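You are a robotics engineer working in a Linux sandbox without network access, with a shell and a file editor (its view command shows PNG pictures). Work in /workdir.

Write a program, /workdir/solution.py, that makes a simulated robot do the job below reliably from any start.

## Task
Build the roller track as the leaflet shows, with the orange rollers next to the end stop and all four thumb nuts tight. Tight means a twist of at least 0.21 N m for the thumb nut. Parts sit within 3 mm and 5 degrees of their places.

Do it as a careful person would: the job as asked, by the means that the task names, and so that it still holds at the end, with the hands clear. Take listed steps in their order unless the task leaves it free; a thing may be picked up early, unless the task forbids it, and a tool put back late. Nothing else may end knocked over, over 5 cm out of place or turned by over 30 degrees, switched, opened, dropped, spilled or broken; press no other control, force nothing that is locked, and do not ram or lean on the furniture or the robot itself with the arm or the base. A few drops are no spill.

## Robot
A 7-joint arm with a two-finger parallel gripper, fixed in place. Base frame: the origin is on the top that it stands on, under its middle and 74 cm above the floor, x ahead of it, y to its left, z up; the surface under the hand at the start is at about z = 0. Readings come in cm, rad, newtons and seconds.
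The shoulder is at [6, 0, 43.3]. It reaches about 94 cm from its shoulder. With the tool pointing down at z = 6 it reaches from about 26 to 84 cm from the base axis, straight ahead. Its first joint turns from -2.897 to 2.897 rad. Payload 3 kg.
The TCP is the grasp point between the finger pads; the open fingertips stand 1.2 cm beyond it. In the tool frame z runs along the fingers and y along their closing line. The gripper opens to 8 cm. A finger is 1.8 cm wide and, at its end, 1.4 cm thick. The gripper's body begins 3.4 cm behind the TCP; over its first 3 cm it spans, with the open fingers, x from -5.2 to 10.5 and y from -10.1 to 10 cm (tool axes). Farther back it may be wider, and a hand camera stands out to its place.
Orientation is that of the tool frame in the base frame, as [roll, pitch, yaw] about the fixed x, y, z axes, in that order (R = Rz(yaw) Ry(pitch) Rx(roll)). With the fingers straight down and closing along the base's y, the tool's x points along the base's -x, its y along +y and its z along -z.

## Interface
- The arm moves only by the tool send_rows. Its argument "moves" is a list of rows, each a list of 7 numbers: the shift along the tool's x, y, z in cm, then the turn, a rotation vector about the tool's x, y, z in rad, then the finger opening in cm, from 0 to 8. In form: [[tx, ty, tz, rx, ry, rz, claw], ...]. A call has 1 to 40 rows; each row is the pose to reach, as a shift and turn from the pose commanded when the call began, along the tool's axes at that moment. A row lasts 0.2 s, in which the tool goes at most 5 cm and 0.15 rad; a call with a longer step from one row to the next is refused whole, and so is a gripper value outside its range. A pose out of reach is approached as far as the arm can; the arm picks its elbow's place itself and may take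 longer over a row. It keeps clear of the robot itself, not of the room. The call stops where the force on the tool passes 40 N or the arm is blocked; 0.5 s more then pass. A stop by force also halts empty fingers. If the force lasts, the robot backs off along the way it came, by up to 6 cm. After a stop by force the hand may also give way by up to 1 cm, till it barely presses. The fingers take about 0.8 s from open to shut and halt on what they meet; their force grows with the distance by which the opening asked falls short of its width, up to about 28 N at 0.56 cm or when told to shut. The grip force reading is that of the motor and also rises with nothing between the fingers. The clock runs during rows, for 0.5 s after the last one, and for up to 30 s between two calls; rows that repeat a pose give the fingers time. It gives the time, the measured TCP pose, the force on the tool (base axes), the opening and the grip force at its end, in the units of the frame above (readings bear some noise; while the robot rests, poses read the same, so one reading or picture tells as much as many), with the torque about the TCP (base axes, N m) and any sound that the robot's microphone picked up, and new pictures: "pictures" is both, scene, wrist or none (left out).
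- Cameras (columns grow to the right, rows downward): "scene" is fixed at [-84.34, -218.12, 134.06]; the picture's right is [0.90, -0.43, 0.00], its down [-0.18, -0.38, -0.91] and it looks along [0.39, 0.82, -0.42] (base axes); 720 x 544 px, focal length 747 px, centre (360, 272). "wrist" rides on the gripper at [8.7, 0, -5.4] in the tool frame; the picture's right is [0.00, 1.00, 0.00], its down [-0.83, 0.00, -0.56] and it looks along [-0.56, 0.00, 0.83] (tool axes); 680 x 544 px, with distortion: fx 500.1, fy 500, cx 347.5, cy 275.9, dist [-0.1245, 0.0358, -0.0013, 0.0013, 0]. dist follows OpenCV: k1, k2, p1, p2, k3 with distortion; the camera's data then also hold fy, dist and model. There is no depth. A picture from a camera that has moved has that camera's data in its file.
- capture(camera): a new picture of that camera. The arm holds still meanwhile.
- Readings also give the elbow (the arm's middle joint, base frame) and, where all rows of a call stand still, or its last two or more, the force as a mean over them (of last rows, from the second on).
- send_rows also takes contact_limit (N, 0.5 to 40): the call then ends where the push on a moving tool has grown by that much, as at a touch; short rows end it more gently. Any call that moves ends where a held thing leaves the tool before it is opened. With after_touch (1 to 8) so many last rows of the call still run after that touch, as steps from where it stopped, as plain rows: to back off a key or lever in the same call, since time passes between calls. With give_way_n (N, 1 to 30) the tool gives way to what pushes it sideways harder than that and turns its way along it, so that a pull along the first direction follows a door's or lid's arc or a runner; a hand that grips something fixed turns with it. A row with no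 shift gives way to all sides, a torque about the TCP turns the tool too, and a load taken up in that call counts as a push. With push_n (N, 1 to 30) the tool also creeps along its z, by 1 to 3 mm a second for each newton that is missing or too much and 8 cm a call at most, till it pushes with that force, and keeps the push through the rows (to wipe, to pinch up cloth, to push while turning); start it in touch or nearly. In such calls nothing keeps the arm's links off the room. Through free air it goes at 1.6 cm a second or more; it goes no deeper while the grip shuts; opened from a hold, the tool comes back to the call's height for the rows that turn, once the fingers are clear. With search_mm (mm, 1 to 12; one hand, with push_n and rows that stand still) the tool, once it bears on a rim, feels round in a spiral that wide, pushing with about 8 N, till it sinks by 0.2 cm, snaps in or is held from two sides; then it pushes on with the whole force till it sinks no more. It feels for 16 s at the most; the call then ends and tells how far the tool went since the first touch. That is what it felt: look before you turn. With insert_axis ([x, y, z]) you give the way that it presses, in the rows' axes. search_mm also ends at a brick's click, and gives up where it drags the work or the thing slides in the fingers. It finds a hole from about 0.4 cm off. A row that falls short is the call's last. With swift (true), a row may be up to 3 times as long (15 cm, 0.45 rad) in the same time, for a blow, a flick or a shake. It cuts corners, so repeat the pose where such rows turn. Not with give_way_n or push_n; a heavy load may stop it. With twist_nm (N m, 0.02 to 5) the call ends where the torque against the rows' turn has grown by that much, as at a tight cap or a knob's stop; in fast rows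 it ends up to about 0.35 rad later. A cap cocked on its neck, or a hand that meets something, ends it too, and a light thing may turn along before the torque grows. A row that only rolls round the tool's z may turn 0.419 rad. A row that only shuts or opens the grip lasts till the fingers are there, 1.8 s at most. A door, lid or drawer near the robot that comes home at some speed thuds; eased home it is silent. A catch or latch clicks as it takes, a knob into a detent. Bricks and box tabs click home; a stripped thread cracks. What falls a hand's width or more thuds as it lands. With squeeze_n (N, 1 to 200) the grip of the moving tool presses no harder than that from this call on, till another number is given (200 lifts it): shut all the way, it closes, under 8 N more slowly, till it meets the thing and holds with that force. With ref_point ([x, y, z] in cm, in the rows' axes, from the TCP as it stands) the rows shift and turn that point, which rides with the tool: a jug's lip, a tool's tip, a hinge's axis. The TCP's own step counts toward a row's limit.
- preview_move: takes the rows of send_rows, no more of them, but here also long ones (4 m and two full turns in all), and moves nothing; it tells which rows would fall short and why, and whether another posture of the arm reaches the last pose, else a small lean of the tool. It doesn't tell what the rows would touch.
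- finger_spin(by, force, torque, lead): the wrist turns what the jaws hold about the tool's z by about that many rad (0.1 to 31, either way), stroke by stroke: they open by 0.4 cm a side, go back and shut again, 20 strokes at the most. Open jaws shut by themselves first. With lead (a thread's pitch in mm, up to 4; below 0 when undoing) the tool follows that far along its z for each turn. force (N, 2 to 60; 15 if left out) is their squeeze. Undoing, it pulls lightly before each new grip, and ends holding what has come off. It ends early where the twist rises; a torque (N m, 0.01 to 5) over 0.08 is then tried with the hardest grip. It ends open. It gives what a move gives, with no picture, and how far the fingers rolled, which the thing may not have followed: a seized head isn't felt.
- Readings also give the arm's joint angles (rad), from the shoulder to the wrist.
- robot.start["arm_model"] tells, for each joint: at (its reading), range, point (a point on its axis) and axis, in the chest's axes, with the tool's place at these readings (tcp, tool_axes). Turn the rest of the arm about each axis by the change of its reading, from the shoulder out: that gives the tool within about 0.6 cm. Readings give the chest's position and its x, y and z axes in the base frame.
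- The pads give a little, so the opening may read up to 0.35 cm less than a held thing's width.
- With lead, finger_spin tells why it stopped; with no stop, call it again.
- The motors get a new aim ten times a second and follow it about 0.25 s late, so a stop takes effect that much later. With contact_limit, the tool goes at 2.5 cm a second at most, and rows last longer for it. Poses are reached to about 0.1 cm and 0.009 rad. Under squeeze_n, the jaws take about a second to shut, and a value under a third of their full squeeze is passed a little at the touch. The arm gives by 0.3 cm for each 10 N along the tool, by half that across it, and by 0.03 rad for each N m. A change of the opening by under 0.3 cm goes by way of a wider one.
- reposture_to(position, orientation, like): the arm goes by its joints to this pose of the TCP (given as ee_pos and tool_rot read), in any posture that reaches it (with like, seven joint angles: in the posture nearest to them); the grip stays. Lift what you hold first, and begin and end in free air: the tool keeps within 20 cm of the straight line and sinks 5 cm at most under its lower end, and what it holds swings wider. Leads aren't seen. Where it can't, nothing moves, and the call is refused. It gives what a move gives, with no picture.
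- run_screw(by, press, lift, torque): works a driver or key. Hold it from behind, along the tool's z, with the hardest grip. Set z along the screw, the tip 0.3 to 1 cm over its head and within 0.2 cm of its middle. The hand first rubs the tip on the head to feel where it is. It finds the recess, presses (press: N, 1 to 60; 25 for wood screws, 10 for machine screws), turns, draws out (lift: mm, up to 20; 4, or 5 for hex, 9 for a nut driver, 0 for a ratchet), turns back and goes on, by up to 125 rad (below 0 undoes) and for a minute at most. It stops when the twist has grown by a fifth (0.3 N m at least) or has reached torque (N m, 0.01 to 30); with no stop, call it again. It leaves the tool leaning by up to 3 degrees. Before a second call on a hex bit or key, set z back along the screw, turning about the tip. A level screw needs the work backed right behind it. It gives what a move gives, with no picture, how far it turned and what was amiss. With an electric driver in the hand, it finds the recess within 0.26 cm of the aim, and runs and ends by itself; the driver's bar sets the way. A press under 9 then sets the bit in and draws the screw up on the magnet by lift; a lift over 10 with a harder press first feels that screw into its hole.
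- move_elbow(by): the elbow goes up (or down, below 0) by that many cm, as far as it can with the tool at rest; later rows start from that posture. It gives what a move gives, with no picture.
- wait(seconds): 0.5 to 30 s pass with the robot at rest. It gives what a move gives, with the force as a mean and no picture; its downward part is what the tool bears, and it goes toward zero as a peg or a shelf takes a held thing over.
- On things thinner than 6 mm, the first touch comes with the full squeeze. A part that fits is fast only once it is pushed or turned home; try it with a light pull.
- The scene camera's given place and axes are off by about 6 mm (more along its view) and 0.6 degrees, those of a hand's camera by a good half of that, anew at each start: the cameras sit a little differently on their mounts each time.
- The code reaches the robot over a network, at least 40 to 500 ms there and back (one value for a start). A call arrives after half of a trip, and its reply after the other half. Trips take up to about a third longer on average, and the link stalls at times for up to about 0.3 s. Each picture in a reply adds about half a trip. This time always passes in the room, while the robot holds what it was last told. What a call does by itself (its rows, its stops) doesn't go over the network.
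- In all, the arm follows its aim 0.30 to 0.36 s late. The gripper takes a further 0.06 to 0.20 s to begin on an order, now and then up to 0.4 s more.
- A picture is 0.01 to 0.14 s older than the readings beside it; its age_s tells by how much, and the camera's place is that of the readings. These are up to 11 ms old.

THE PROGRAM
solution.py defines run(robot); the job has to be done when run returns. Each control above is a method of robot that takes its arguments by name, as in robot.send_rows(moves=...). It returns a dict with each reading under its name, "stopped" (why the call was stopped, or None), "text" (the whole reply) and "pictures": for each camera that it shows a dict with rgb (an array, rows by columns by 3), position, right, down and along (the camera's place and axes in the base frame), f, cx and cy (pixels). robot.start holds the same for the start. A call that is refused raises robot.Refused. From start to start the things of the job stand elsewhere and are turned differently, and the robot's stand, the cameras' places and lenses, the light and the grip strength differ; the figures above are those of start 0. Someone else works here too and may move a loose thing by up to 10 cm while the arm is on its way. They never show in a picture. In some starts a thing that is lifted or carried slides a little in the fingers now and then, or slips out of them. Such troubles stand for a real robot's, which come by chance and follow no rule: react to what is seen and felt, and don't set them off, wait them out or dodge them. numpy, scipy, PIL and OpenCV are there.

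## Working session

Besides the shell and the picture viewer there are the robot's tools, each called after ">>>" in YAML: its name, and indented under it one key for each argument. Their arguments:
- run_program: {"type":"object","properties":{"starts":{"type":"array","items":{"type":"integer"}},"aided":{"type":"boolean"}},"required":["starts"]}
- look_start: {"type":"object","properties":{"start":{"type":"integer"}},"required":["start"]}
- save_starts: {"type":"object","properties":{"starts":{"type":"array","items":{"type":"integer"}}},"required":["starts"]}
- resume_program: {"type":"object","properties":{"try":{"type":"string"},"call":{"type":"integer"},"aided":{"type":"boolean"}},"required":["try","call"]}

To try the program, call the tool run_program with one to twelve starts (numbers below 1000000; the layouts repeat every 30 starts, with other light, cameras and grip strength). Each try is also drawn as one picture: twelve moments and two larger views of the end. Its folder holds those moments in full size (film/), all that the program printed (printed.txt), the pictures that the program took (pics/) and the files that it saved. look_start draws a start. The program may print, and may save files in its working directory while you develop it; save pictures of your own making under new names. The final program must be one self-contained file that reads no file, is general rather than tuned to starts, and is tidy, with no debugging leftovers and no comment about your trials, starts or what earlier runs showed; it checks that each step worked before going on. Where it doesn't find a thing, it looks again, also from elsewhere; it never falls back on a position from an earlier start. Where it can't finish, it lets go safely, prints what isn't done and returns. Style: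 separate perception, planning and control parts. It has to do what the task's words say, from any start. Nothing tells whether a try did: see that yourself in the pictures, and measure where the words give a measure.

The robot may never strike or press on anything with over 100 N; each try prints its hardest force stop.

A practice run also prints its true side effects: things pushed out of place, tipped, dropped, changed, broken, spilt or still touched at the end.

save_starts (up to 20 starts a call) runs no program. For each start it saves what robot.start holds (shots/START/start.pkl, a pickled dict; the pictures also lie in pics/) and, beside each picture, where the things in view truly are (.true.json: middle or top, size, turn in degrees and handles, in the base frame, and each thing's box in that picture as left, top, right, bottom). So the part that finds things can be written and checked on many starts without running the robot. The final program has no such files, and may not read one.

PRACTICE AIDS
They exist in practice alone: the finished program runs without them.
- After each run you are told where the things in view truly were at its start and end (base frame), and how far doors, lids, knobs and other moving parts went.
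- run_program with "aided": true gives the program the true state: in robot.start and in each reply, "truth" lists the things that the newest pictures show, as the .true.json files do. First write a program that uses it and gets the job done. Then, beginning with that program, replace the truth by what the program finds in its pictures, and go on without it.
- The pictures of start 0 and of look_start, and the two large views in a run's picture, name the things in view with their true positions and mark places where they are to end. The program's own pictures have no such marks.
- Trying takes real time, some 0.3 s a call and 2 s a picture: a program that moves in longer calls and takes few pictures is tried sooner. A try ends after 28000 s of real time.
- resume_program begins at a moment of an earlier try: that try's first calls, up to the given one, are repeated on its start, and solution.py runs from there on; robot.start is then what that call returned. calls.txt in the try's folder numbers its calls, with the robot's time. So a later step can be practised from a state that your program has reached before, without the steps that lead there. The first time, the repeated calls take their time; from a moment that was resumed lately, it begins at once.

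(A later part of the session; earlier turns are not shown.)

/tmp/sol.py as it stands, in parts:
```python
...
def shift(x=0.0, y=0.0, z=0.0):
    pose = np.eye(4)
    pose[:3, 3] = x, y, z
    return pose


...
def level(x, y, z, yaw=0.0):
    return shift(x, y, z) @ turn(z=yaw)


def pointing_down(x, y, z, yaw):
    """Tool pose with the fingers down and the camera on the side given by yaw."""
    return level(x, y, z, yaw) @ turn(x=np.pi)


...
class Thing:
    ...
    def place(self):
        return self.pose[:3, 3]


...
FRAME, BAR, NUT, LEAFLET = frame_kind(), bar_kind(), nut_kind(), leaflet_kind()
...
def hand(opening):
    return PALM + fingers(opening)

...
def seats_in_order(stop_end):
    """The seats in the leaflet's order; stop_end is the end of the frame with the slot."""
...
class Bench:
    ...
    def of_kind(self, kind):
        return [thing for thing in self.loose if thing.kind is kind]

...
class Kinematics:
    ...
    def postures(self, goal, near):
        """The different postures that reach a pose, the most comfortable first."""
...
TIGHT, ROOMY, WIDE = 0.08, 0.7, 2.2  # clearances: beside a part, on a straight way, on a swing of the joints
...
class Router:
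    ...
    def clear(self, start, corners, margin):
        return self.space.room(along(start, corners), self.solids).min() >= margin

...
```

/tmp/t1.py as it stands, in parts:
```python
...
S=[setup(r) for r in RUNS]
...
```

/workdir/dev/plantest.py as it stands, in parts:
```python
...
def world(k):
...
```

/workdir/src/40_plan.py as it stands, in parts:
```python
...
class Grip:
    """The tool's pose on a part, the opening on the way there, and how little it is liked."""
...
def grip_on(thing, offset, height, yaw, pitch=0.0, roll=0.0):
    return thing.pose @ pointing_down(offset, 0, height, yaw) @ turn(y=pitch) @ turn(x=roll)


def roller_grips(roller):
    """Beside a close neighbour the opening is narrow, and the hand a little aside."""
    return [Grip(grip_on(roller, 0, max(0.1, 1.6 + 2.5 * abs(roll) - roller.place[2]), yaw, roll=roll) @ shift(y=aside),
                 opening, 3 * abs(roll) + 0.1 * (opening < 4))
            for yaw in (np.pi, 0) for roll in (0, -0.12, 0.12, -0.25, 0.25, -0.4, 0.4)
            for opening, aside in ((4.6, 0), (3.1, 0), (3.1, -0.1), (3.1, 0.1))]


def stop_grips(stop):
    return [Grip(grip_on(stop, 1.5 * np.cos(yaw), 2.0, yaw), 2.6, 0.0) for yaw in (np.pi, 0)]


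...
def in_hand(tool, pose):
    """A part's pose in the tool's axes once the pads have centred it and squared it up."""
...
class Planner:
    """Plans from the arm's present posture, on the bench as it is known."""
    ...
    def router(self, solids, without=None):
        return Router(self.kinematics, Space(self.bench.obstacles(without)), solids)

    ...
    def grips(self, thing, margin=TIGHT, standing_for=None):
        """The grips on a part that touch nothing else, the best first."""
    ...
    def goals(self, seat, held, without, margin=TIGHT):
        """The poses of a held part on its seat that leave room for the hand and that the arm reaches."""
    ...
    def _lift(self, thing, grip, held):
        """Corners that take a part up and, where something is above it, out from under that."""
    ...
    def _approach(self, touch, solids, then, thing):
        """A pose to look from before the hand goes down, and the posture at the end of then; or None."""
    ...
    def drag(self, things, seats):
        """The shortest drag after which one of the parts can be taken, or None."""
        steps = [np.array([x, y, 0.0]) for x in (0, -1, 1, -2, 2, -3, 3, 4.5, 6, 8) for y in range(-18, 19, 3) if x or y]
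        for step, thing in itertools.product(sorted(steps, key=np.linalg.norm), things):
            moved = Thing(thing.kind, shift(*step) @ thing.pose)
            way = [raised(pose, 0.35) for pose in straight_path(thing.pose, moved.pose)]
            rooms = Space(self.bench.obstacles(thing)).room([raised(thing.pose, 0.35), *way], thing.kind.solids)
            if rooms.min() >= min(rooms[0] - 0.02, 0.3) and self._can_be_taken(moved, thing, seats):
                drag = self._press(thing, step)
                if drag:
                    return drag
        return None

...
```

```bash
cd /workdir; python - <<'E'
p='src/40_plan.py'; s=open(p).read()
old=s[s.index('def roller_grips'):s.index('def stop_grips')]
s=s.replace(old,'''def roller_grips(roller):
    """Beside a close neighbour the opening is narrow, and the hand a little higher and aside."""
    return [Grip(grip_on(roller, 0, max(height, 1.6 + 2.5 * abs(roll) - roller.place[2]), yaw, roll=roll) @ shift(y=aside),
                 opening, 3 * abs(roll) + height + 0.1 * (opening < 4))
            for yaw in (np.pi, 0) for roll in (0, -0.12, 0.12, -0.25, 0.25, -0.4, 0.4) for height in (0.1, 0.35)
            for opening, aside in ((4.6, 0), (3.1, 0), (3.1, -0.1), (3.1, 0.1))]


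''')
s=s.replace("for x in (0, -1, 1, -2, 2, -3, 3, 4.5, 6, 8)","for x in (0, -1, 1, -2, 2, -3, 3, -4.5, 4.5, -6, 6, 8)")
open(p,'w').write(s)
E
cat > /tmp/t9.py <<'E'
import sys; sys.path.insert(0,'dev')
from plantest import *
def why(k,idx,step,seat):
    K,b=world(k); bars=sorted(b.of_kind(BAR),key=lambda t:t.place[0]); n=bars[idx]; n.pose=shift(*step,0)@n.pose
    b.loose=b.of_kind(NUT)+[n]; b.leaflet.pose=level(14,0,0); S=seats_in_order(-1)
    for s in S[:11]: b.built[s]=Thing(s.kind,s.pose)
    pose=pointing_down(0,0,25,np.pi); q=K.postures(pose,K.rest)[0]; P=Planner(K,b,q,pose)
    for g in P.grips(n)[:5]:
        held=in_hand(g.pose,n.pose); lift=P._lift(n,g,held); R=P.router(hand(g.opening),n)
        print(k,g.pose[:3,3],g.pose[:3,2],g.opening,'goals',len(list(P.goals(S[11],held,n))),'lift',lift and lift[-1][:3,3],[R.clear(g.pose@shift(z=-r),[g.pose],TIGHT) for r in(8,5.5)],[len(K.postures(g.pose@shift(z=-r),q)) for r in(8,5.5,0)],lift and P._approach(g.pose,hand(g.opening),lift,n) is not None)
why(11,0,(0,9),11); why(28,1,(0,6),11)
E
python /tmp/t9.py | sed 's/np.True_/T/g;s/np.False_/F/g'
```

```text
11 [-20.8   25.73   1.55] [ 0.  0. -1.] 4.2 goals 2 lift [-20.8   25.73   4.75] [T, T] [5, 5, 6] True
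11 [-20.72  24.24   1.55] [ 0.  0. -1.] 4.2 goals 0 lift [-20.72  24.24   4.75] [T, T] [5, 7, 4] True
11 [-20.88  27.23   1.55] [ 0.  0. -1.] 4.2 goals 0 lift [-20.88  27.23   4.75] [T, T] [5, 5, 6] True
11 [-20.8   25.73   1.85] [ 0.  0. -1.] 4.2 goals 2 lift [-20.8   25.73   5.05] [T, T] [5, 5, 6] True
11 [-20.8   25.73   1.55] [ 0.  0. -1.] 3.0 goals 2 lift [-20.8   25.73   4.75] [T, T] [5, 5, 6] True
28 [-12.05  25.64   1.55] [ 0.  0. -1.] 3.0 goals 0 lift None [T, T] [4, 6, 6] None
28 [-12.05  25.64   1.85] [ 0.07  0.   -1.  ] 4.2 goals 2 lift None [T, T] [5, 6, 4] None
28 [-12.05  25.64   2.1 ] [ 0.  0. -1.] 3.0 goals 2 lift None [T, T] [4, 4, 6] None
28 [-12.05  25.64   1.85] [ 0.  0. -1.] 3.0 goals 2 lift None [T, T] [4, 6, 6] None
28 [-12.05  25.64   2.1 ] [ 0.07  0.   -1.  ] 4.2 goals 2 lift None [T, T] [5, 6, 4] None
```

```bash
cd /workdir; ls; wc -l src/*.py dev/*.py; cat src/00_head.py src/10_parts.py
```

```text
dev
pics
runs
shots
solution.py
src
start0
  111 src/00_head.py
  190 src/10_parts.py
  250 src/20_view.py
  168 src/25_find.py
   57 src/28_bench.py
   92 src/30_kin.py
  153 src/35_route.py
  264 src/40_plan.py
   25 dev/cam.py
   56 dev/data.py
   40 dev/exp_kin.py
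   34 dev/kin.py
   27 dev/layouts.py
   28 dev/lib0.py
   21 dev/lib1.py
   16 dev/lib2.py
   25 dev/meas.py
   11 dev/mont.py
   58 dev/plantest.py
   63 dev/survey_run.py
 1689 total
"""Builds the roller track shown on the leaflet.

Order of work: seven steel rollers, two orange rollers, the end stop, the two
guide bars, the four thumb nuts.

Lengths are in cm, angles in rad, poses are 4 x 4 matrices. Once the blue frame
is found, all poses are given in track coordinates: the origin is on the table
under the frame's middle, x runs across the track away from the robot, y along
the track and z up.
"""
import copy
import itertools
from dataclasses import dataclass, field

import cv2
import numpy as np
from scipy import ndimage
from scipy.spatial.transform import Rotation


class Trouble(Exception):
    """A step did not work out."""


# =============================================================================
# Geometry
# =============================================================================

def turn(x=0.0, y=0.0, z=0.0):
    """The pose that turns by this rotation vector."""
    pose = np.eye(4)
    pose[:3, :3] = cv2.Rodrigues(np.array([x, y, z], float))[0]
    return pose


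def shift(x=0.0, y=0.0, z=0.0):
    pose = np.eye(4)
    pose[:3, 3] = x, y, z
    return pose


def nudge(step):
    """The pose of six numbers: a shift, then a rotation vector."""
    return shift(*step[:3]) @ turn(*step[3:])


def inverse(pose):
    result = np.eye(4)
    result[:3, :3] = pose[:3, :3].T
    result[:3, 3] = -pose[:3, :3].T @ pose[:3, 3]
    return result


def apply(pose, points):
    return np.asarray(points, float) @ pose[:3, :3].T + pose[:3, 3]


def step_between(first, second):
    """Shift and rotation vector from one pose to another, in the first one's axes."""
    relative = inverse(first) @ second
    return np.r_[relative[:3, 3], Rotation.from_matrix(relative[:3, :3]).as_rotvec()]


def distance(first, second):
    return float(np.linalg.norm(first[:3, 3] - second[:3, 3]))


def heading(pose):
    """Direction of a pose's x axis, seen from above."""
    return float(np.arctan2(pose[1, 0], pose[0, 0]))


def level(x, y, z, yaw=0.0):
    return shift(x, y, z) @ turn(z=yaw)


def pointing_down(x, y, z, yaw):
    """Tool pose with the fingers down and the camera on the side given by yaw."""
    return level(x, y, z, yaw) @ turn(x=np.pi)


def raised(pose, height):
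    return shift(z=height) @ pose


def straight_path(first, second, stride=1.5, swing=0.08):
    """Poses along the straight way between two poses, the last one included."""
    step = step_between(first, second)
    count = int(np.ceil(max(np.linalg.norm(step[:3]) / stride, np.linalg.norm(step[3:]) / swing, 1)))
    return [first @ nudge(step * k / count) for k in range(1, count + 1)]


def box(centre, size, rounding=0.0):
    """A box as (pose, half sizes of its core, radius of its rounding)."""
    return shift(*centre), np.array(size, float) / 2 - rounding, rounding


def span(xs, ys, zs, rounding=0.0):
    """A box given by its extent along each axis."""
    extents = np.array([xs, ys, zs], float)
    return box(extents.mean(1), np.abs(extents[:, 1] - extents[:, 0]), rounding)


def placed(pose, boxes):
    return [(pose @ own, half, rounding) for own, half, rounding in boxes]


def corners(solid):
    pose, half, rounding = solid
    return apply(pose, np.array(list(itertools.product((-1, 1), repeat=3))) * (half + rounding))


# =============================================================================
# The parts: their sizes, their outlines and the room they take
# =============================================================================

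CUES = ("blue", "yellow", "red", "orange", "steel", "black", "light")

RAIL_LENGTH, RAIL_INNER, RAIL_OUTER, RAIL_TOP = 47.0, 7.2, 9.8, 5.0
NOTCHES = 4.6 * np.arange(-4, 5)
ROLLER_SEAT = 4.25
SLOT, SLOT_FLOOR = 21.7, 2.0
STUD_ACROSS, STUD_ALONG, STUD_TOP = 8.7, 16.1, 7.8
ROLLER_RADIUS, ROLLER_BODY, ROLLER_CAPS, ROLLER_LENGTH = 1.4, 13.2, 14.0, 16.6
CAP_RADIUS = 1.36
STOP_SIZE = (16.6, 0.6, 7.5)
BAR_SIZE = (40.0, 2.2, 1.8)
NUT_RADIUS, NUT_HEIGHT, THREAD_PITCH = 1.4, 1.6, 0.1
LEAFLET_WIDTH, LEAFLET_HEIGHT, LEAFLET_RUN, LEAFLET_DEPTH = 42.0, 26.5, 15.3, 19.6

UP = np.array([0.0, 0.0, 1.0])
NOTHING = np.zeros(3)


def edge(start, end, outward, faces, cue, spacing):
    """Samples along an edge; they show where just one of the two faces is in sight.

    Each sample is a row: point, tangent, outward direction, the faces' normals, cue.
    """
    length = np.linalg.norm(end - start)
    count = max(1, round(length / spacing))
    return [[*(start + (end - start) * (k + 0.5) / count), *((end - start) / length),
             *outward, *faces[0], *faces[1], CUES.index(cue)] for k in range(count)]


def polygon_sides(points, height):
    """Start, end and outward normal of each side of a counter-clockwise polygon."""
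    points = np.c_[points, np.full(len(points), height)]
    for start, end in zip(points, np.roll(points, -1, 0)):
        normal = np.cross(end - start, UP)
        yield start, end, normal / np.linalg.norm(normal)


def prism_outline(points, low, high, cue, spacing, bottom=True):
    sides = list(polygon_sides(points, low))
    rise, rows = UP * (high - low), []
    for (start, end, normal), (_, _, before) in zip(sides, sides[-1:] + sides):
        rows += edge(start + rise, end + rise, normal + UP, (normal, UP), cue, spacing)
        rows += edge(start, start + rise, normal + before, (normal, before), cue, spacing / 2)
        if bottom:
            rows += edge(start, end, normal - UP, (normal, -UP), cue, spacing)
    return np.array(rows)


def rim_outline(points, height, cue, spacing, hole=False):
    """The border of an upward face, or of a hole in it."""
    return np.array([row for start, end, normal in polygon_sides(points, height)
                     for row in edge(start, end, -normal if hole else normal, (UP, NOTHING), cue, spacing)])


def moved_outline(pose, outline):
    result = outline.copy()
    result[:, :15] = (outline[:, :15].reshape(-1, 3) @ pose[:3, :3].T).reshape(-1, 15)
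    result[:, :3] += pose[:3, 3]
    return result


def circle(radius, count=24, x=0.0):
    angles = 2 * np.pi * np.arange(count) / count
    return np.c_[x + radius * np.cos(angles), radius * np.sin(angles)]


def rectangle(length, width):
    return np.array([[1, -1], [1, 1], [-1, 1], [-1, -1]]) * [length / 2, width / 2]


def box_outline(solid, cue, spacing):
    pose, half, _ = solid
    return moved_outline(pose, prism_outline(rectangle(*(2 * half[:2])), -half[2], half[2], cue, spacing))


@dataclass(frozen=True, eq=False)
class Kind:
    """A kind of part. Its own x axis is its long one, its origin its middle."""
    name: str
    outline: np.ndarray
    solids: list
    width: float = 0.0
    height: float = 0.0
    symmetry: int = 2


@dataclass(eq=False)
class Thing:
    kind: Kind
    pose: np.ndarray
    support: float = 1.0

    @property
    def solids(self):
        return placed(self.pose, self.kind.solids)

    @property
    def place(self):
        return self.pose[:3, 3]


def frame_kind():
    def rails(top):
        return [span((side * RAIL_INNER, side * RAIL_OUTER), (-RAIL_LENGTH / 2, RAIL_LENGTH / 2), (0, top))
                for side in (-1, 1)]

    bevel = 0.08
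    ties = [span((-RAIL_INNER, RAIL_INNER), (side * 16, side * 19), (0, 0.55)) for side in (-1, 1)]
    outline = np.vstack([box_outline(solid, "blue", 0.7) for solid in rails(RAIL_TOP - bevel) + ties])
    return Kind("frame", outline, rails(RAIL_TOP) + ties)


def roller_kind(name, cue):
    """Each half of a roller shows the flanks of its body, a black cap, and the seam between them."""
    sides = list(polygon_sides(circle(ROLLER_RADIUS, 36), 0.0))
    body = UP * ROLLER_BODY / 2
    rows = list(prism_outline(circle(CAP_RADIUS, 36), ROLLER_BODY / 2, ROLLER_CAPS / 2, "black", 0.2, bottom=False))
    for (start, end, normal), (_, _, before) in zip(sides, sides[-1:] + sides):
        rows += edge(start, start + 0.95 * body, normal + before, (normal, before), cue, 0.5)
        rows += edge(start + body, end + body, -UP, (normal, NOTHING), "black", 0.25)
    outline = [moved_outline(turn(y=side * np.pi / 2), np.array(rows)) for side in (-1, 1)]
    # The solid is a little slim, as a finger may brush a roller in its cradle.
    solids = [box(NOTHING, (ROLLER_CAPS + 1.2, 2.4, 2 * ROLLER_RADIUS), 1.15), box(NOTHING, (ROLLER_LENGTH, 0.8, 0.8), 0.3)]
    return Kind(name, np.vstack(outline), solids, 2 * ROLLER_RADIUS, 2 * ROLLER_RADIUS)


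def bar_kind():
    solid = box(NOTHING, BAR_SIZE)
    holes = [rim_outline(circle(0.42, 20, side * STUD_ALONG), BAR_SIZE[2] / 2, "light", 1.0, hole=True)
             for side in (-1, 1)]
    return Kind("guide bar", np.vstack([box_outline(solid, "yellow", 0.4), *holes]), [solid], *BAR_SIZE[1:])


def nut_kind():
    outline = [prism_outline(circle(NUT_RADIUS - 0.02), -NUT_HEIGHT / 2, NUT_HEIGHT / 2, "black", 0.4),
               rim_outline(circle(0.35, 16), NUT_HEIGHT / 2, "light", 1.0, hole=True)]
    solid = box(NOTHING, (2 * NUT_RADIUS, 2 * NUT_RADIUS, NUT_HEIGHT), 0.7)
    return Kind("thumb nut", np.vstack(outline), [solid], 2 * NUT_RADIUS - 0.1, NUT_HEIGHT, 12)


def leaflet_kind():
    """The leaflet's origin is the middle of its front foot; its face leans back along x.

    Its two sides make the outline, as the foot lies in the frame's shadow.
    """
    slant = np.hypot(LEAFLET_HEIGHT, LEAFLET_RUN)
    face = shift(LEAFLET_RUN / 2, 0, LEAFLET_HEIGHT / 2) @ turn(y=-np.arctan2(LEAFLET_HEIGHT, LEAFLET_RUN))
    border = rim_outline(rectangle(0.9 * slant, LEAFLET_WIDTH), 0.0, "steel", 0.5)
    outline = moved_outline(face, border[np.abs(border[:, 7]) > 0.5])
    solids = [*placed(face, [span((-slant / 2, slant / 2), (-LEAFLET_WIDTH / 2, LEAFLET_WIDTH / 2), (-4, 0))]),
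              span((LEAFLET_RUN, LEAFLET_DEPTH), (-LEAFLET_WIDTH / 2, LEAFLET_WIDTH / 2), (0, LEAFLET_HEIGHT - 2))]
    return Kind("leaflet", outline, solids)


FRAME, BAR, NUT, LEAFLET = frame_kind(), bar_kind(), nut_kind(), leaflet_kind()
STEEL_ROLLER, ORANGE_ROLLER = roller_kind("steel roller", "steel"), roller_kind("orange roller", "orange")
STOP = Kind("end stop", box_outline(box(NOTHING, STOP_SIZE), "red", 0.3), [box(NOTHING, STOP_SIZE)], *STOP_SIZE[1:])
ROLLERS = (STEEL_ROLLER, ORANGE_ROLLER)

STUDS = [box((x, y, (RAIL_TOP + STUD_TOP) / 2), (0.6, 0.6, STUD_TOP - RAIL_TOP), 0.25)
         for x in (-STUD_ACROSS, STUD_ACROSS) for y in (-STUD_ALONG, STUD_ALONG)]

# What a roller and the stop are delivered in, relative to the table under their middle.
CRADLE = [span((-8.6, 8.6), (-2.2, 2.2), (0, 0.5)), *[span((side * 7.2, side * 8.6), (-2.2, 2.2), (0, 2.9)) for side in (-1, 1)]]
HOLDER = [span((-5.7, 5.7), (-1.8, 1.8), (0, 3.0))]

# The robot's own shape: the stand in base axes, the hand in tool axes.
STAND = [span((-30, 14.7), (-13, 21.6), (7, 10)), box((0, 0, 0), (22, 22, 28), 10.0),
         span((-10, 13.5), (-8.0, 8.0), (4, 50), 7.0)]
PALM = [span((-2.0, 2.0), (-10.15, 10.15), (-3.4, -12.6)), span((-2.5, 2.5), (-10.15, 10.15), (-4.2, -12.6)),
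        span((-3.2, 3.2), (-10.15, 10.15), (-6.0, -12.6)), span((-5.2, 0), (-2.6, 2.6), (-4.4, -9.0)),
        span((3, 10.6), (-2.0, 2.0), (-5.0, -10.5)), span((-6.0, 6.0), (-6.0, 6.0), (-9, -29), 4.0)]
FINGERTIP = 1.2


def fingers(opening):
    return [solid for side in (-1, 1) for solid in (
        span((-0.9, 0.9), (side * opening / 2, side * (opening / 2 + 1.4)), (-0.7, FINGERTIP), 0.1),
        span((-1.0, 1.0), (side * (opening / 2 + 0.3), side * (opening / 2 + 1.9)), (-1.6, -0.7), 0.4),
        span((-1.05, 1.05), (side * opening / 2, side * (opening / 2 + 2.7)), (-3.4, -1.5), 0.4))]



def hand(opening):
    return PALM + fingers(opening)
```

```bash
cd /workdir; cat src/20_view.py
```

```text
# =============================================================================
# Perception: pictures and the fitting of outlines to them
# =============================================================================

FINEST_GRAIN = 26  # pixels to the cm


def camera_pose(picture):
    pose = shift(*picture["position"])
    axes = np.array([picture["right"], picture["down"], picture["along"]]).T
    pose[:3, :3] = Rotation.from_matrix(axes).as_matrix()
    return pose


def sample(image, pixels):
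    pixels = np.clip(pixels, -1e4, 1e4).astype(np.float32)
    return cv2.remap(image, pixels[..., 0], pixels[..., 1], cv2.INTER_LINEAR, borderMode=cv2.BORDER_REPLICATE)


def hidden(eye, points, solids, margin=0.0):
    """Which points lie behind one of the boxes, as seen from the eye."""
    result = np.zeros(points.shape[:-1], bool)
    for pose, half, rounding in solids:
        size = half + 0.7 * rounding + margin
        start = (eye - pose[:3, 3]) @ pose[:3, :3]
        rays = (points - eye) @ pose[:3, :3] + 1e-9
        first, second = (-size - start) / rays, (size - start) / rays
        enter, leave = np.minimum(first, second).max(-1), np.maximum(first, second).min(-1)
        result |= (enter < leave) & (enter < 1) & (leave > 0)
    return result


@dataclass
class Calibration:
    """Where the robot stands, and how its hand camera is off in place and colour."""
    base: np.ndarray = field(default_factory=lambda: np.eye(4))
    camera: np.ndarray = field(default_factory=lambda: np.eye(4))
    tool_offset: np.ndarray = field(default_factory=lambda: np.zeros(3))
    cast: np.ndarray = field(default_factory=lambda: np.zeros(2))


class View:
    """A picture of the hand camera, with the reading of the tool that goes with it."""

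    def __init__(self, picture, reading, opening, calibration):
        self.rgb = cv2.GaussianBlur(picture["rgb"].astype(np.float32), (0, 0), 0.7)
        self.told, self.reading, self.opening = camera_pose(picture), reading, opening
        self.calibration = calibration
        self.focal = np.array([picture["f"], picture.get("fy", picture["f"])])
        self.centre = np.array([picture["cx"], picture["cy"]])
        self.distortion = np.array(picture.get("dist", np.zeros(5)))
        self._cues = {}

    @property
    def pose(self):
        return self.calibration.base @ self.told @ self.calibration.camera

    @property
    def tool(self):
        return self.calibration.base @ shift(*self.calibration.tool_offset) @ self.reading

    @property
    def eye(self):
        return self.pose[:3, 3]

    def suited_to(self, place):
        """This view, made coarser if the place is so near that edges would look blunt."""
        factor = np.linalg.norm(place - self.eye) * FINEST_GRAIN / self.focal[0]
        if factor > 0.8:
            return self
        view = copy.copy(self)
        view.rgb = cv2.resize(self.rgb, None, fx=factor, fy=factor, interpolation=cv2.INTER_AREA)
        view.focal, view.centre, view._cues = self.focal * factor, (self.centre + 0.5) * factor - 0.5, {}
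        return view

    def project(self, points, pose=None):
        """Pixels of points; those far out of sight land far outside the picture."""
        local = apply(inverse(self.pose if pose is None else pose), points)
        x, y = np.moveaxis(local[..., :2] / np.maximum(local[..., 2:], 1e-3), -1, 0)
        k1, k2, p1, p2, k3 = self.distortion
        square = np.minimum(x * x + y * y, 1.5)
        gain = 1 + square * (k1 + square * (k2 + square * k3))
        x, y = (x * gain + 2 * p1 * x * y + p2 * (square + 2 * x * x),
                y * gain + 2 * p2 * x * y + p1 * (square + 2 * y * y))
        return np.stack([x, y], -1) * self.focal + self.centre

    def shows(self, points, blockers=(), border=4):
        pixels = self.project(points)
        inside = ((pixels > border) & (pixels < np.array(self.rgb.shape[1::-1]) - 1 - border)).all(-1)
        inside[inside] = ~hidden(self.eye, points[inside], [*placed(self.tool, fingers(self.opening)), *blockers], 0.12)
        return inside

    def chroma(self):
        """The logarithms of red over green and of green over blue."""
        logs = np.log(cv2.GaussianBlur(self.rgb, (0, 0), 0.8) + 2)
        return logs[..., :2] - logs[..., 1:]

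    def cue(self, name):
        """A picture that is high where things have this colour; 0.3 is a clear contrast."""
        key = (name, *self.calibration.cast)
        if key not in self._cues:
            rg, gb = np.moveaxis(self.chroma() - self.calibration.cast.astype(np.float32), -1, 0)
            light = np.log(self.rgb.max(-1) + 2)
            tint = np.minimum(np.abs(rg + gb + 0.2), 0.8)
            self._cues[key] = {
                "blue": lambda: np.clip(-rg - gb, 0.0, 0.7),
                "yellow": lambda: np.clip(gb - np.abs(rg), 0.0, 0.9),
                "red": lambda: np.clip(rg - np.abs(gb), 0.1, 1.0),
                "orange": lambda: np.clip(np.minimum(rg, gb), 0.2, 0.7) * 2,
                "steel": lambda: light - 0.6 * tint,
                "black": lambda: -light - 0.8 * tint,
                "light": lambda: light,
                "grey": lambda: -tint,
                "warm": lambda: rg + gb,
            }[name]()
        return self._cues[key]

    def edges(self, outline, pose, reach, blockers):
        """Looks across a part's outline for the edges that belong to it.

        Returns the outline's samples that are in sight, their normals in the picture,
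        the pixels found, and whether there was an edge.
        """
        rows = moved_outline(pose, outline)
        sight = self.eye - rows[:, :3]
        sight /= np.linalg.norm(sight, axis=1, keepdims=True)
        facing = [np.sum(rows[:, k:k + 3] * sight, 1) for k in (9, 12)]
        keep = np.where(rows[:, 12:15].any(1), (facing[0] > 0) != (facing[1] > 0), facing[0] > 0.2)
        keep[keep] = self.shows(rows[keep, :3] + 0.4 * sight[keep], blockers)
        rows = rows[keep]
        if not len(rows):
            return rows, np.zeros((0, 2)), np.zeros((0, 2)), np.zeros(0, bool)
        pixels = self.project(rows[:, :3])
        normals = (self.project(rows[:, :3] + 0.01 * rows[:, 3:6]) - pixels)[:, ::-1] * [1, -1]
        normals *= np.sign(np.sum(normals * (self.project(rows[:, :3] + 0.01 * rows[:, 6:9]) - pixels), 1))[:, None]
        normals /= np.linalg.norm(normals, axis=1, keepdims=True) + 1e-12
        lines = pixels[:, None] + np.arange(-reach - 3, reach + 4)[:, None] * normals[:, None]
        profiles = np.zeros(lines.shape[:2])
        for index in np.unique(rows[:, 15]):
            chosen = rows[:, 15] == index
            profiles[chosen] = sample(self.cue(CUES[int(index)]), lines[chosen])
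        drops = ndimage.correlate1d(profiles, np.array([1, 1, 1, 0, -1, -1, -1]) / 3, axis=1)[:, 3:-3]
        offsets = np.arange(-reach, reach + 1)
        best = np.argmax(drops * (1 - 0.4 * np.abs(offsets) / reach), 1)
        found = drops[np.arange(len(best)), best] > 0.13
        pixels = pixels + offsets[best, None] * normals
        return outline[keep], normals, pixels + self._half_way(pixels, normals)[:, None] * normals, found

    def _half_way(self, pixels, normals):
        """How far along the normals the colour is half way between inside and outside."""
        colours = sample(self.rgb, pixels[:, None] + np.arange(-3, 4)[:, None] * normals[:, None])
        contrast = colours[:, :1] - colours[:, -1:]
        shares = np.sum((colours - colours[:, -1:]) * contrast, 2) / (np.sum(contrast ** 2, 2) + 1e-6)
        return np.clip(shares, 0, 1).sum(1) - 3.5


def fit(kind, pose, views, leeway, reach=12, blockers=(), camera_leeway=None):
    """Fits a part's outline to the views, starting from a rough pose.

    leeway tells how far the pose may be off along and about the part's own axes;
    with camera_leeway the camera's place on its mount is corrected as well.
    The result's support is the share of the outline that lies on an edge; holes count half.
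    """
    scales = np.r_[leeway, np.zeros(6) if camera_leeway is None else camera_leeway]
    free = np.flatnonzero(scales)
    calibration, values = views[0].calibration, np.zeros(12)
    mount = calibration.camera

    def misses(trial):
        part, camera = pose @ nudge(trial[:6]), mount @ nudge(trial[6:])
        return np.concatenate([
            np.sum((view.project(apply(part, rows[:, :3]), calibration.base @ view.told @ camera) - pixels) * normals, 1)
            for view, (rows, normals, pixels, _) in zip(views, matches)])

    for window in (reach, reach, (reach + 3) // 2, (reach + 8) // 4, 3, 3):
        matches = [view.edges(kind.outline, pose @ nudge(values[:6]), window, blockers) for view in views]
        found = np.concatenate([match[3] for match in matches])
        if found.sum() < 8:
            return Thing(kind, pose, 0.0)
        errors = misses(values)
        slopes = np.array([(misses(values + 1e-4 * np.eye(12)[k]) - errors) / 1e-4 for k in free]).T * scales[free]
        step = np.zeros(len(free))
        for tolerance in np.geomspace(window, max(0.6, window / 6), 5):
            weights = found / (1 + ((errors + slopes @ step) / tolerance) ** 2) ** 2 / 2
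            step = -np.linalg.solve(slopes.T @ (slopes * weights[:, None]) + np.eye(len(free)),
                                    slopes.T @ (weights * errors) + values[free] / scales[free])
        values[free] += step * scales[free]
        calibration.camera = mount @ nudge(values[6:])
    hits = found & (np.abs(misses(values)) < 1.8)
    cues = np.concatenate([match[0][:, 15] for match in matches])
    return Thing(kind, pose @ nudge(values[:6]), float(np.mean([hits[cues == cue].mean() for cue in np.unique(cues)])))


def best_fit(kind, pose, steps, views, leeway, reach, blockers):
    """The best of the fits that start from a rough pose, and from a few steps away from it."""
    probes = apply(pose, kind.outline[::7, :3])
    views = [view for view in views if view.shows(probes, blockers).mean() > 0.1]
    best = Thing(kind, pose, 0.0)
    for step in [np.zeros(6), *steps] if views else []:
        best = max(best, fit(kind, pose @ nudge(step), views, leeway, reach, blockers), key=lambda thing: thing.support)
        if best.support > 0.83:
            break
    return best


def either_way(axis, amount):
    return [side * amount * np.eye(6)[axis] for side in (-1, 1)]


class Plan:
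    """The views of a level surface, merged into a map."""

    def __init__(self, views, xs, ys, height, cell=0.3, blockers=()):
        self.origin, self.cell, self.height = np.array([xs[0], ys[0]]), cell, height
        x, y = np.meshgrid(np.arange(*xs, cell), np.arange(*ys, cell))
        points = np.dstack([x, y, np.full_like(x, height)])
        self.layers = []
        for view in views:
            steepness = (view.eye[2] - height) / np.linalg.norm(view.eye - points, axis=2)
            self.layers.append((view, view.project(points), view.shows(points, blockers) * steepness ** 10))
        self.seen = sum(weight for _, _, weight in self.layers) > 0

    def image(self, cue):
        total = sum(sample(view.cue(cue), pixels) * weight for view, pixels, weight in self.layers)
        return (total / (sum(weight for _, _, weight in self.layers) + 1e-12)).astype(np.float32)

    def search(self, cue, shape, radius, yaws, contrast, count):
        """Level poses where a shape stands out from what lies round it, the clearest first.

        shape(x, y) gives a mask of the part and masks of its surroundings.
        """
        image, seen = self.image(cue), self.seen.astype(np.float32)
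        steps = np.arange(-int(radius / self.cell), int(radius / self.cell) + 1) * self.cell
        x, y = np.meshgrid(steps, steps)
        best, best_yaw = np.full(image.shape, -1.0), np.zeros(image.shape)
        for yaw in yaws:
            means, shares = [], []
            for mask in shape(x * np.cos(yaw) + y * np.sin(yaw), y * np.cos(yaw) - x * np.sin(yaw)):
                kernel = (mask / mask.sum()).astype(np.float32)
                shares.append(cv2.filter2D(seen, -1, kernel, borderType=cv2.BORDER_CONSTANT))
                means.append(cv2.filter2D(image, -1, kernel, borderType=cv2.BORDER_CONSTANT) / (shares[-1] + 1e-4))
            around = np.where(np.array(shares[1:]) > 0.2, means[1:], means[0])
            score = (means[0] - (around.max(0) + around.mean(0)) / 2) * np.clip(shares[0] * 2 - 0.6, 0, 1)
            best_yaw[score > best] = yaw
            best = np.maximum(best, score)
        peaks = np.argwhere((best == ndimage.maximum_filter(best, int(2.0 / self.cell) | 1)) & (best > contrast))
        peaks = sorted(peaks, key=lambda peak: -best[tuple(peak)])[:count]
        return [level(*(self.origin + peak[::-1] * self.cell), self.height, best_yaw[tuple(peak)]) for peak in peaks]
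```

```bash
cd /workdir; cat src/25_find.py src/28_bench.py
```

```text
# =============================================================================
# Perception: finding the frame and the parts
# =============================================================================

FRAME_CHROMA = np.array([-0.36, -0.34])
CAMERA_LEEWAY = (0.4, 0.4, 0.4, 0.008, 0.008, 0.008)
TABLE_X, TABLE_Y = (-46.0, 22.0), (-58.0, 64.0)


def frame_shape(x, y):
    x, y = np.abs(x), np.abs(y)
    rails = (x > RAIL_INNER) & (x < RAIL_OUTER) & (y < RAIL_LENGTH / 2)
    return [rails | ((x < 7) & (y > 16) & (y < 19)), ((x < 5.5) & (y < 14)) | ((x > 11.5) & (x < 13) & (y < 24)),
            (x > 6) & (x < 11) & (y > 24.5) & (y < 27)]


def strip_shape(length, width, flanks, ends):
    """A strip, the two bands beside it and the two patches past its ends."""
    def shape(x, y):
        beside = [(np.abs(x) < length / 2) & (side * y > flanks[0]) & (side * y < flanks[1]) for side in (-1, 1)]
        beyond = [(np.abs(y) < width / 2) & (side * x > ends[0]) & (side * x < ends[1]) for side in (-1, 1)]
        return [(np.abs(x) < length / 2) & (np.abs(y) < width / 2), *beside, *beyond]
    return shape


def nut_shape(x, y):
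    radius = np.hypot(x, y)
    ring = (radius > 1.9) & (radius < 2.5)
    return [radius < 1.1, *[ring & (way > 1.3) for way in (x, -x, y, -y)]]


def half_turn(step):
    return np.radians(np.arange(-90, 90, step))


def spot_frame(views):
    """The rough pose of the frame in the views' coordinates, or None."""
    plan = Plan(views, (-10, 85), (-75, 75), 3.0, cell=0.5)
    for pose in plan.search("blue", frame_shape, 29, half_turn(3), 0.15, 3):
        yaw = heading(pose) + (np.pi if pose[:2, 0] @ pose[:2, 3] < 0 else 0.0)
        frame = fit(FRAME, level(*pose[:2, 3], 0.0, yaw), views, (1, 1, 0, 0, 0, 0.05), 16)
        if frame.support > 0.25:
            return frame.pose
    return None


def calibrate(views):
    """Moves the origin onto the frame, and corrects the camera's mount and colours by it."""
    calibration = views[0].calibration
    tops = np.array([[side * 9.2, y, RAIL_TOP] for side in (-1, 1) for y in np.linspace(-14, 14, 15)])
    chromas = [sample(view.chroma(), view.project(tops)[None])[0, view.shows(tops)] for view in views]
    calibration.cast = np.median(np.vstack(chromas), 0) - FRAME_CHROMA
    frame = Thing(FRAME, np.eye(4))
    for reach in (24, 5):
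        frame = fit(FRAME, frame.pose, views, (1, 1, 0.1, 0, 0, 0.02), reach, camera_leeway=CAMERA_LEEWAY)
    calibration.base = inverse(frame.pose) @ calibration.base

    # The camera's reported place is the tool's reading plus the mount plus a small fixed offset.
    slopes = np.vstack([np.hstack([view.reading[:3, :3], np.eye(3)]) for view in views] + [0.3 * np.eye(6)[3:]])
    gaps = np.concatenate([view.told[:3, 3] - view.reading[:3, 3] for view in views] + [NOTHING])
    calibration.tool_offset = np.linalg.lstsq(slopes, gaps, rcond=None)[0][3:]
    return frame.support


def slot_end(views):
    """The end of the frame (-1 or 1 along y) that has the deep slot for the stop."""
    def darkness(end):
        across = [[side * 7.8, end * (SLOT + step), RAIL_TOP] for side in (-1, 1) for step in (-1.0, 0.0, 1.0)]
        points = np.array(across).reshape(2, 3, 3)
        lights = np.vstack([sample(view.cue("light"), view.project(points))[view.shows(points).all(1)] for view in views])
        return np.mean(lights @ [0.5, -1.0, 0.5]) if len(lights) else 0.0
    return max((-1, 1), key=darkness)


def distinct(things, apart):
    """The best supported things, without those found twice."""
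    result = []
    for thing in sorted(things, key=lambda thing: -thing.support):
        if all(np.linalg.norm(thing.place - other.place) > apart for other in result):
            result.append(thing)
    return result


@dataclass(frozen=True)
class Looks:
    """How a kind of part is searched for, and when a fit is believed."""
    cues: tuple
    shape: callable
    radius: float
    yaws: np.ndarray
    usual_height: float
    leeway: tuple
    steps: list
    reach: int
    support: float


def roller_looks(cue):
    return Looks((cue,), strip_shape(12, 1.4, (1.7, 2.4), (7.3, 8)), 8.2, half_turn(3), 2.35,
                 (0.5, 0.5, 0.08, 0, 0, 0.05), either_way(0, 0.4) + either_way(5, 0.06), 8, 0.6)


LOOKS = {
    STEEL_ROLLER: roller_looks("steel"),
    ORANGE_ROLLER: roller_looks("orange"),
    STOP: Looks(("red",), strip_shape(15, 1.0, (4.5, 5.5), (10, 12)), 13, half_turn(4), 4.35,
                (1, 1, 0.2, 0.03, 0.01, 0.1), either_way(1, 1.0), 20, 0.65),
    BAR: Looks(("yellow",), strip_shape(39, 1.6, (1.9, 2.8), (20.7, 22.5)), 23, half_turn(2), 0.85,
               (1, 1, 0.05, 0, 0, 0.1), either_way(0, 1.2), 14, 0.68),
    # A nut is darker than the table or, where it lies in deep shadow, at least greyer.
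    NUT: Looks(("black", "grey"), nut_shape, 2.6, np.zeros(1), 0.75, (0.5, 0.5, 0.05, 0, 0, 0), [], 8, 0.7),
}
ASKEW = np.array([0, 0, 1.0, 0, 0.1, 0])


def is_orange(thing, views):
    points = apply(thing.pose, [[x, 0, 0] for x in np.linspace(-5, 5, 11)])
    shades = np.concatenate([sample(view.cue("orange"), view.project(points)[None])[0, view.shows(points)]
                             for view in views])
    return len(shades) > 0 and np.median(shades) > 0.9


def refit(thing, views, blockers, extra_leeway=0.0):
    """The thing as the views show it near its known pose, or None if it is not there."""
    kind, looks = thing.kind, LOOKS[thing.kind]
    views = [view.suited_to(thing.place) for view in views]
    found = best_fit(kind, thing.pose, looks.steps, views, np.add(looks.leeway, extra_leeway), looks.reach, blockers)
    if found.support < looks.support or (kind in ROLLERS and is_orange(found, views) != (kind is ORANGE_ROLLER)):
        return None
    return found


def find(kind, views, blockers, askew=False):
    """The parts of a kind that lie as they usually do or, if askew, at any height."""
    looks, found = LOOKS[kind], []
    for height in np.arange(kind.height / 2, 8.0, 1.6) if askew else [looks.usual_height]:
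        plan = Plan(views, TABLE_X, TABLE_Y, height + 0.3 * kind.height / 2, 0.4 if looks.radius > 10 else 0.25, blockers)
        for cue in looks.cues:
            for spot in plan.search(cue, looks.shape, looks.radius, looks.yaws, 0.15, int(6 + 50 / looks.radius)):
                rough = Thing(kind, level(*spot[:2, 3], height, heading(spot)))
                found.append(refit(rough, views, blockers, ASKEW * askew))
    return distinct([thing for thing in found if thing], 0.8 * max(kind.width, 2.2))


def find_leaflet(views, blockers):
    """Tries places behind the frame for one where the white sheet ends at both of its sides."""
    probes = np.array([[share * LEAFLET_RUN, side * (LEAFLET_WIDTH / 2 + step), share * LEAFLET_HEIGHT]
                       for step in (-1.0, 1.0) for side in (-1, 1) for share in np.linspace(0.1, 0.9, 7)])
    poses = np.array([level(x, y, 0.0, yaw) for x in np.arange(RAIL_OUTER - 0.5, 26, 1.2)
                      for y in np.arange(-25, 25, 0.7) for yaw in np.radians(np.arange(-12, 13, 4))])
    points = np.einsum("nab,kb->nka", poses[:, :3, :3], probes) + poses[:, None, :3, 3]
    scores = np.zeros(len(poses))
    for view in views:
        inner, outer = np.split(sample(view.cue("steel"), view.project(points)), 2, axis=1)
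        scores += np.sum(np.clip(inner - outer, -0.3, 0.4) * np.logical_and(*np.split(view.shows(points), 2, axis=1)), 1)
    leaflet = best_fit(LEAFLET, poses[scores.argmax()], either_way(5, 0.05), views, (1.5, 1.0, 0.0, 0.0, 0.0, 0.08), 16, blockers)
    return leaflet if leaflet.support > 0.6 else None


def table_ends(views):
    """How far the table's colour is seen to go on at both ends of the track."""
    plan = Plan(views, (-22, 6), (-80, 80), 0.0, cell=0.5)
    warmth = plan.image("warm")
    along = plan.origin[1] + plan.cell * np.arange(len(warmth))
    usual = np.median(warmth[plan.seen & (np.abs(along) < 45)[:, None]])
    table = np.mean(plan.seen & (np.abs(warmth - usual) < 0.35), 1) > 0.2
    return [side * np.min(side * along[~table & (side * along > 48)], initial=80) for side in (-1, 1)]
@dataclass(frozen=True, eq=False)
class Seat:
    """A place for a part: where it ends, and from what height above that it is guided."""
    name: str
    kind: Kind
    pose: np.ndarray
    entry: float
    built_in: bool = True


def seats_in_order(stop_end):
    """The seats in the leaflet's order; stop_end is the end of the frame with the slot."""
    kinds = [STEEL_ROLLER] * 7 + [ORANGE_ROLLER] * 2
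    rails = (("far", STUD_ACROSS), ("near", -STUD_ACROSS))
    bar_top = RAIL_TOP + BAR.height
    return [
        *[Seat(f"{kind.name} in notch {number}", kind, level(0, stop_end * along, ROLLER_SEAT), 2.1)
          for number, (kind, along) in enumerate(zip(kinds, NOTCHES), 1)],
        Seat("end stop in its slot", STOP, level(0, stop_end * SLOT, SLOT_FLOOR + STOP.height / 2), RAIL_TOP - SLOT_FLOOR),
        *[Seat(f"guide bar on the {rail} rail", BAR, level(x, 0, RAIL_TOP + BAR.height / 2, np.pi / 2), STUD_TOP - RAIL_TOP)
          for rail, x in rails],
        *[Seat(f"thumb nut on the {side} {rail} stud", NUT, level(x, y, bar_top + NUT_HEIGHT / 2), STUD_TOP - bar_top)
          for rail, x in rails for side, y in (("left", STUD_ALONG), ("right", -STUD_ALONG))]]


@dataclass
class Bench:
    """What is known to stand where."""
    calibration: Calibration
    surveyed: bool = False
    ends: tuple = (-90.0, 90.0)
    leaflet: Thing = None
    fixtures: list = field(default_factory=list)
    loose: list = field(default_factory=list)
    built: dict = field(default_factory=dict)

    def of_kind(self, kind):
        return [thing for thing in self.loose if thing.kind is kind]

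    def parts(self, without=None):
        things = [*self.loose, *self.built.values(), self.leaflet]
        return [solid for thing in things if thing not in (None, without) for solid in thing.solids]

    def blockers(self, without=None):
        """What may hide a part from the camera."""
        return placed(self.calibration.base, STAND[:1]) + FRAME.solids[:2] + self.parts(without)

    def obstacles(self, without=None):
        """What the arm must keep clear of. Before the survey, that is all the room above the table."""
        walls = [span((-90, 90), (end, 3 * end), (0, 120)) for end in self.ends]
        if not self.surveyed:
            return placed(self.calibration.base, STAND) + walls + [span((-150, 150), (-150, 150), (0, LEAFLET_HEIGHT))]
        table = [span((-150, 150), (-150, 150), (-10, -0.05)), span((33, 90), (-150, 150), (0, 120))]
        return (placed(self.calibration.base, STAND) + walls + table + FRAME.solids + STUDS
                + self.fixtures + self.parts(without))
```

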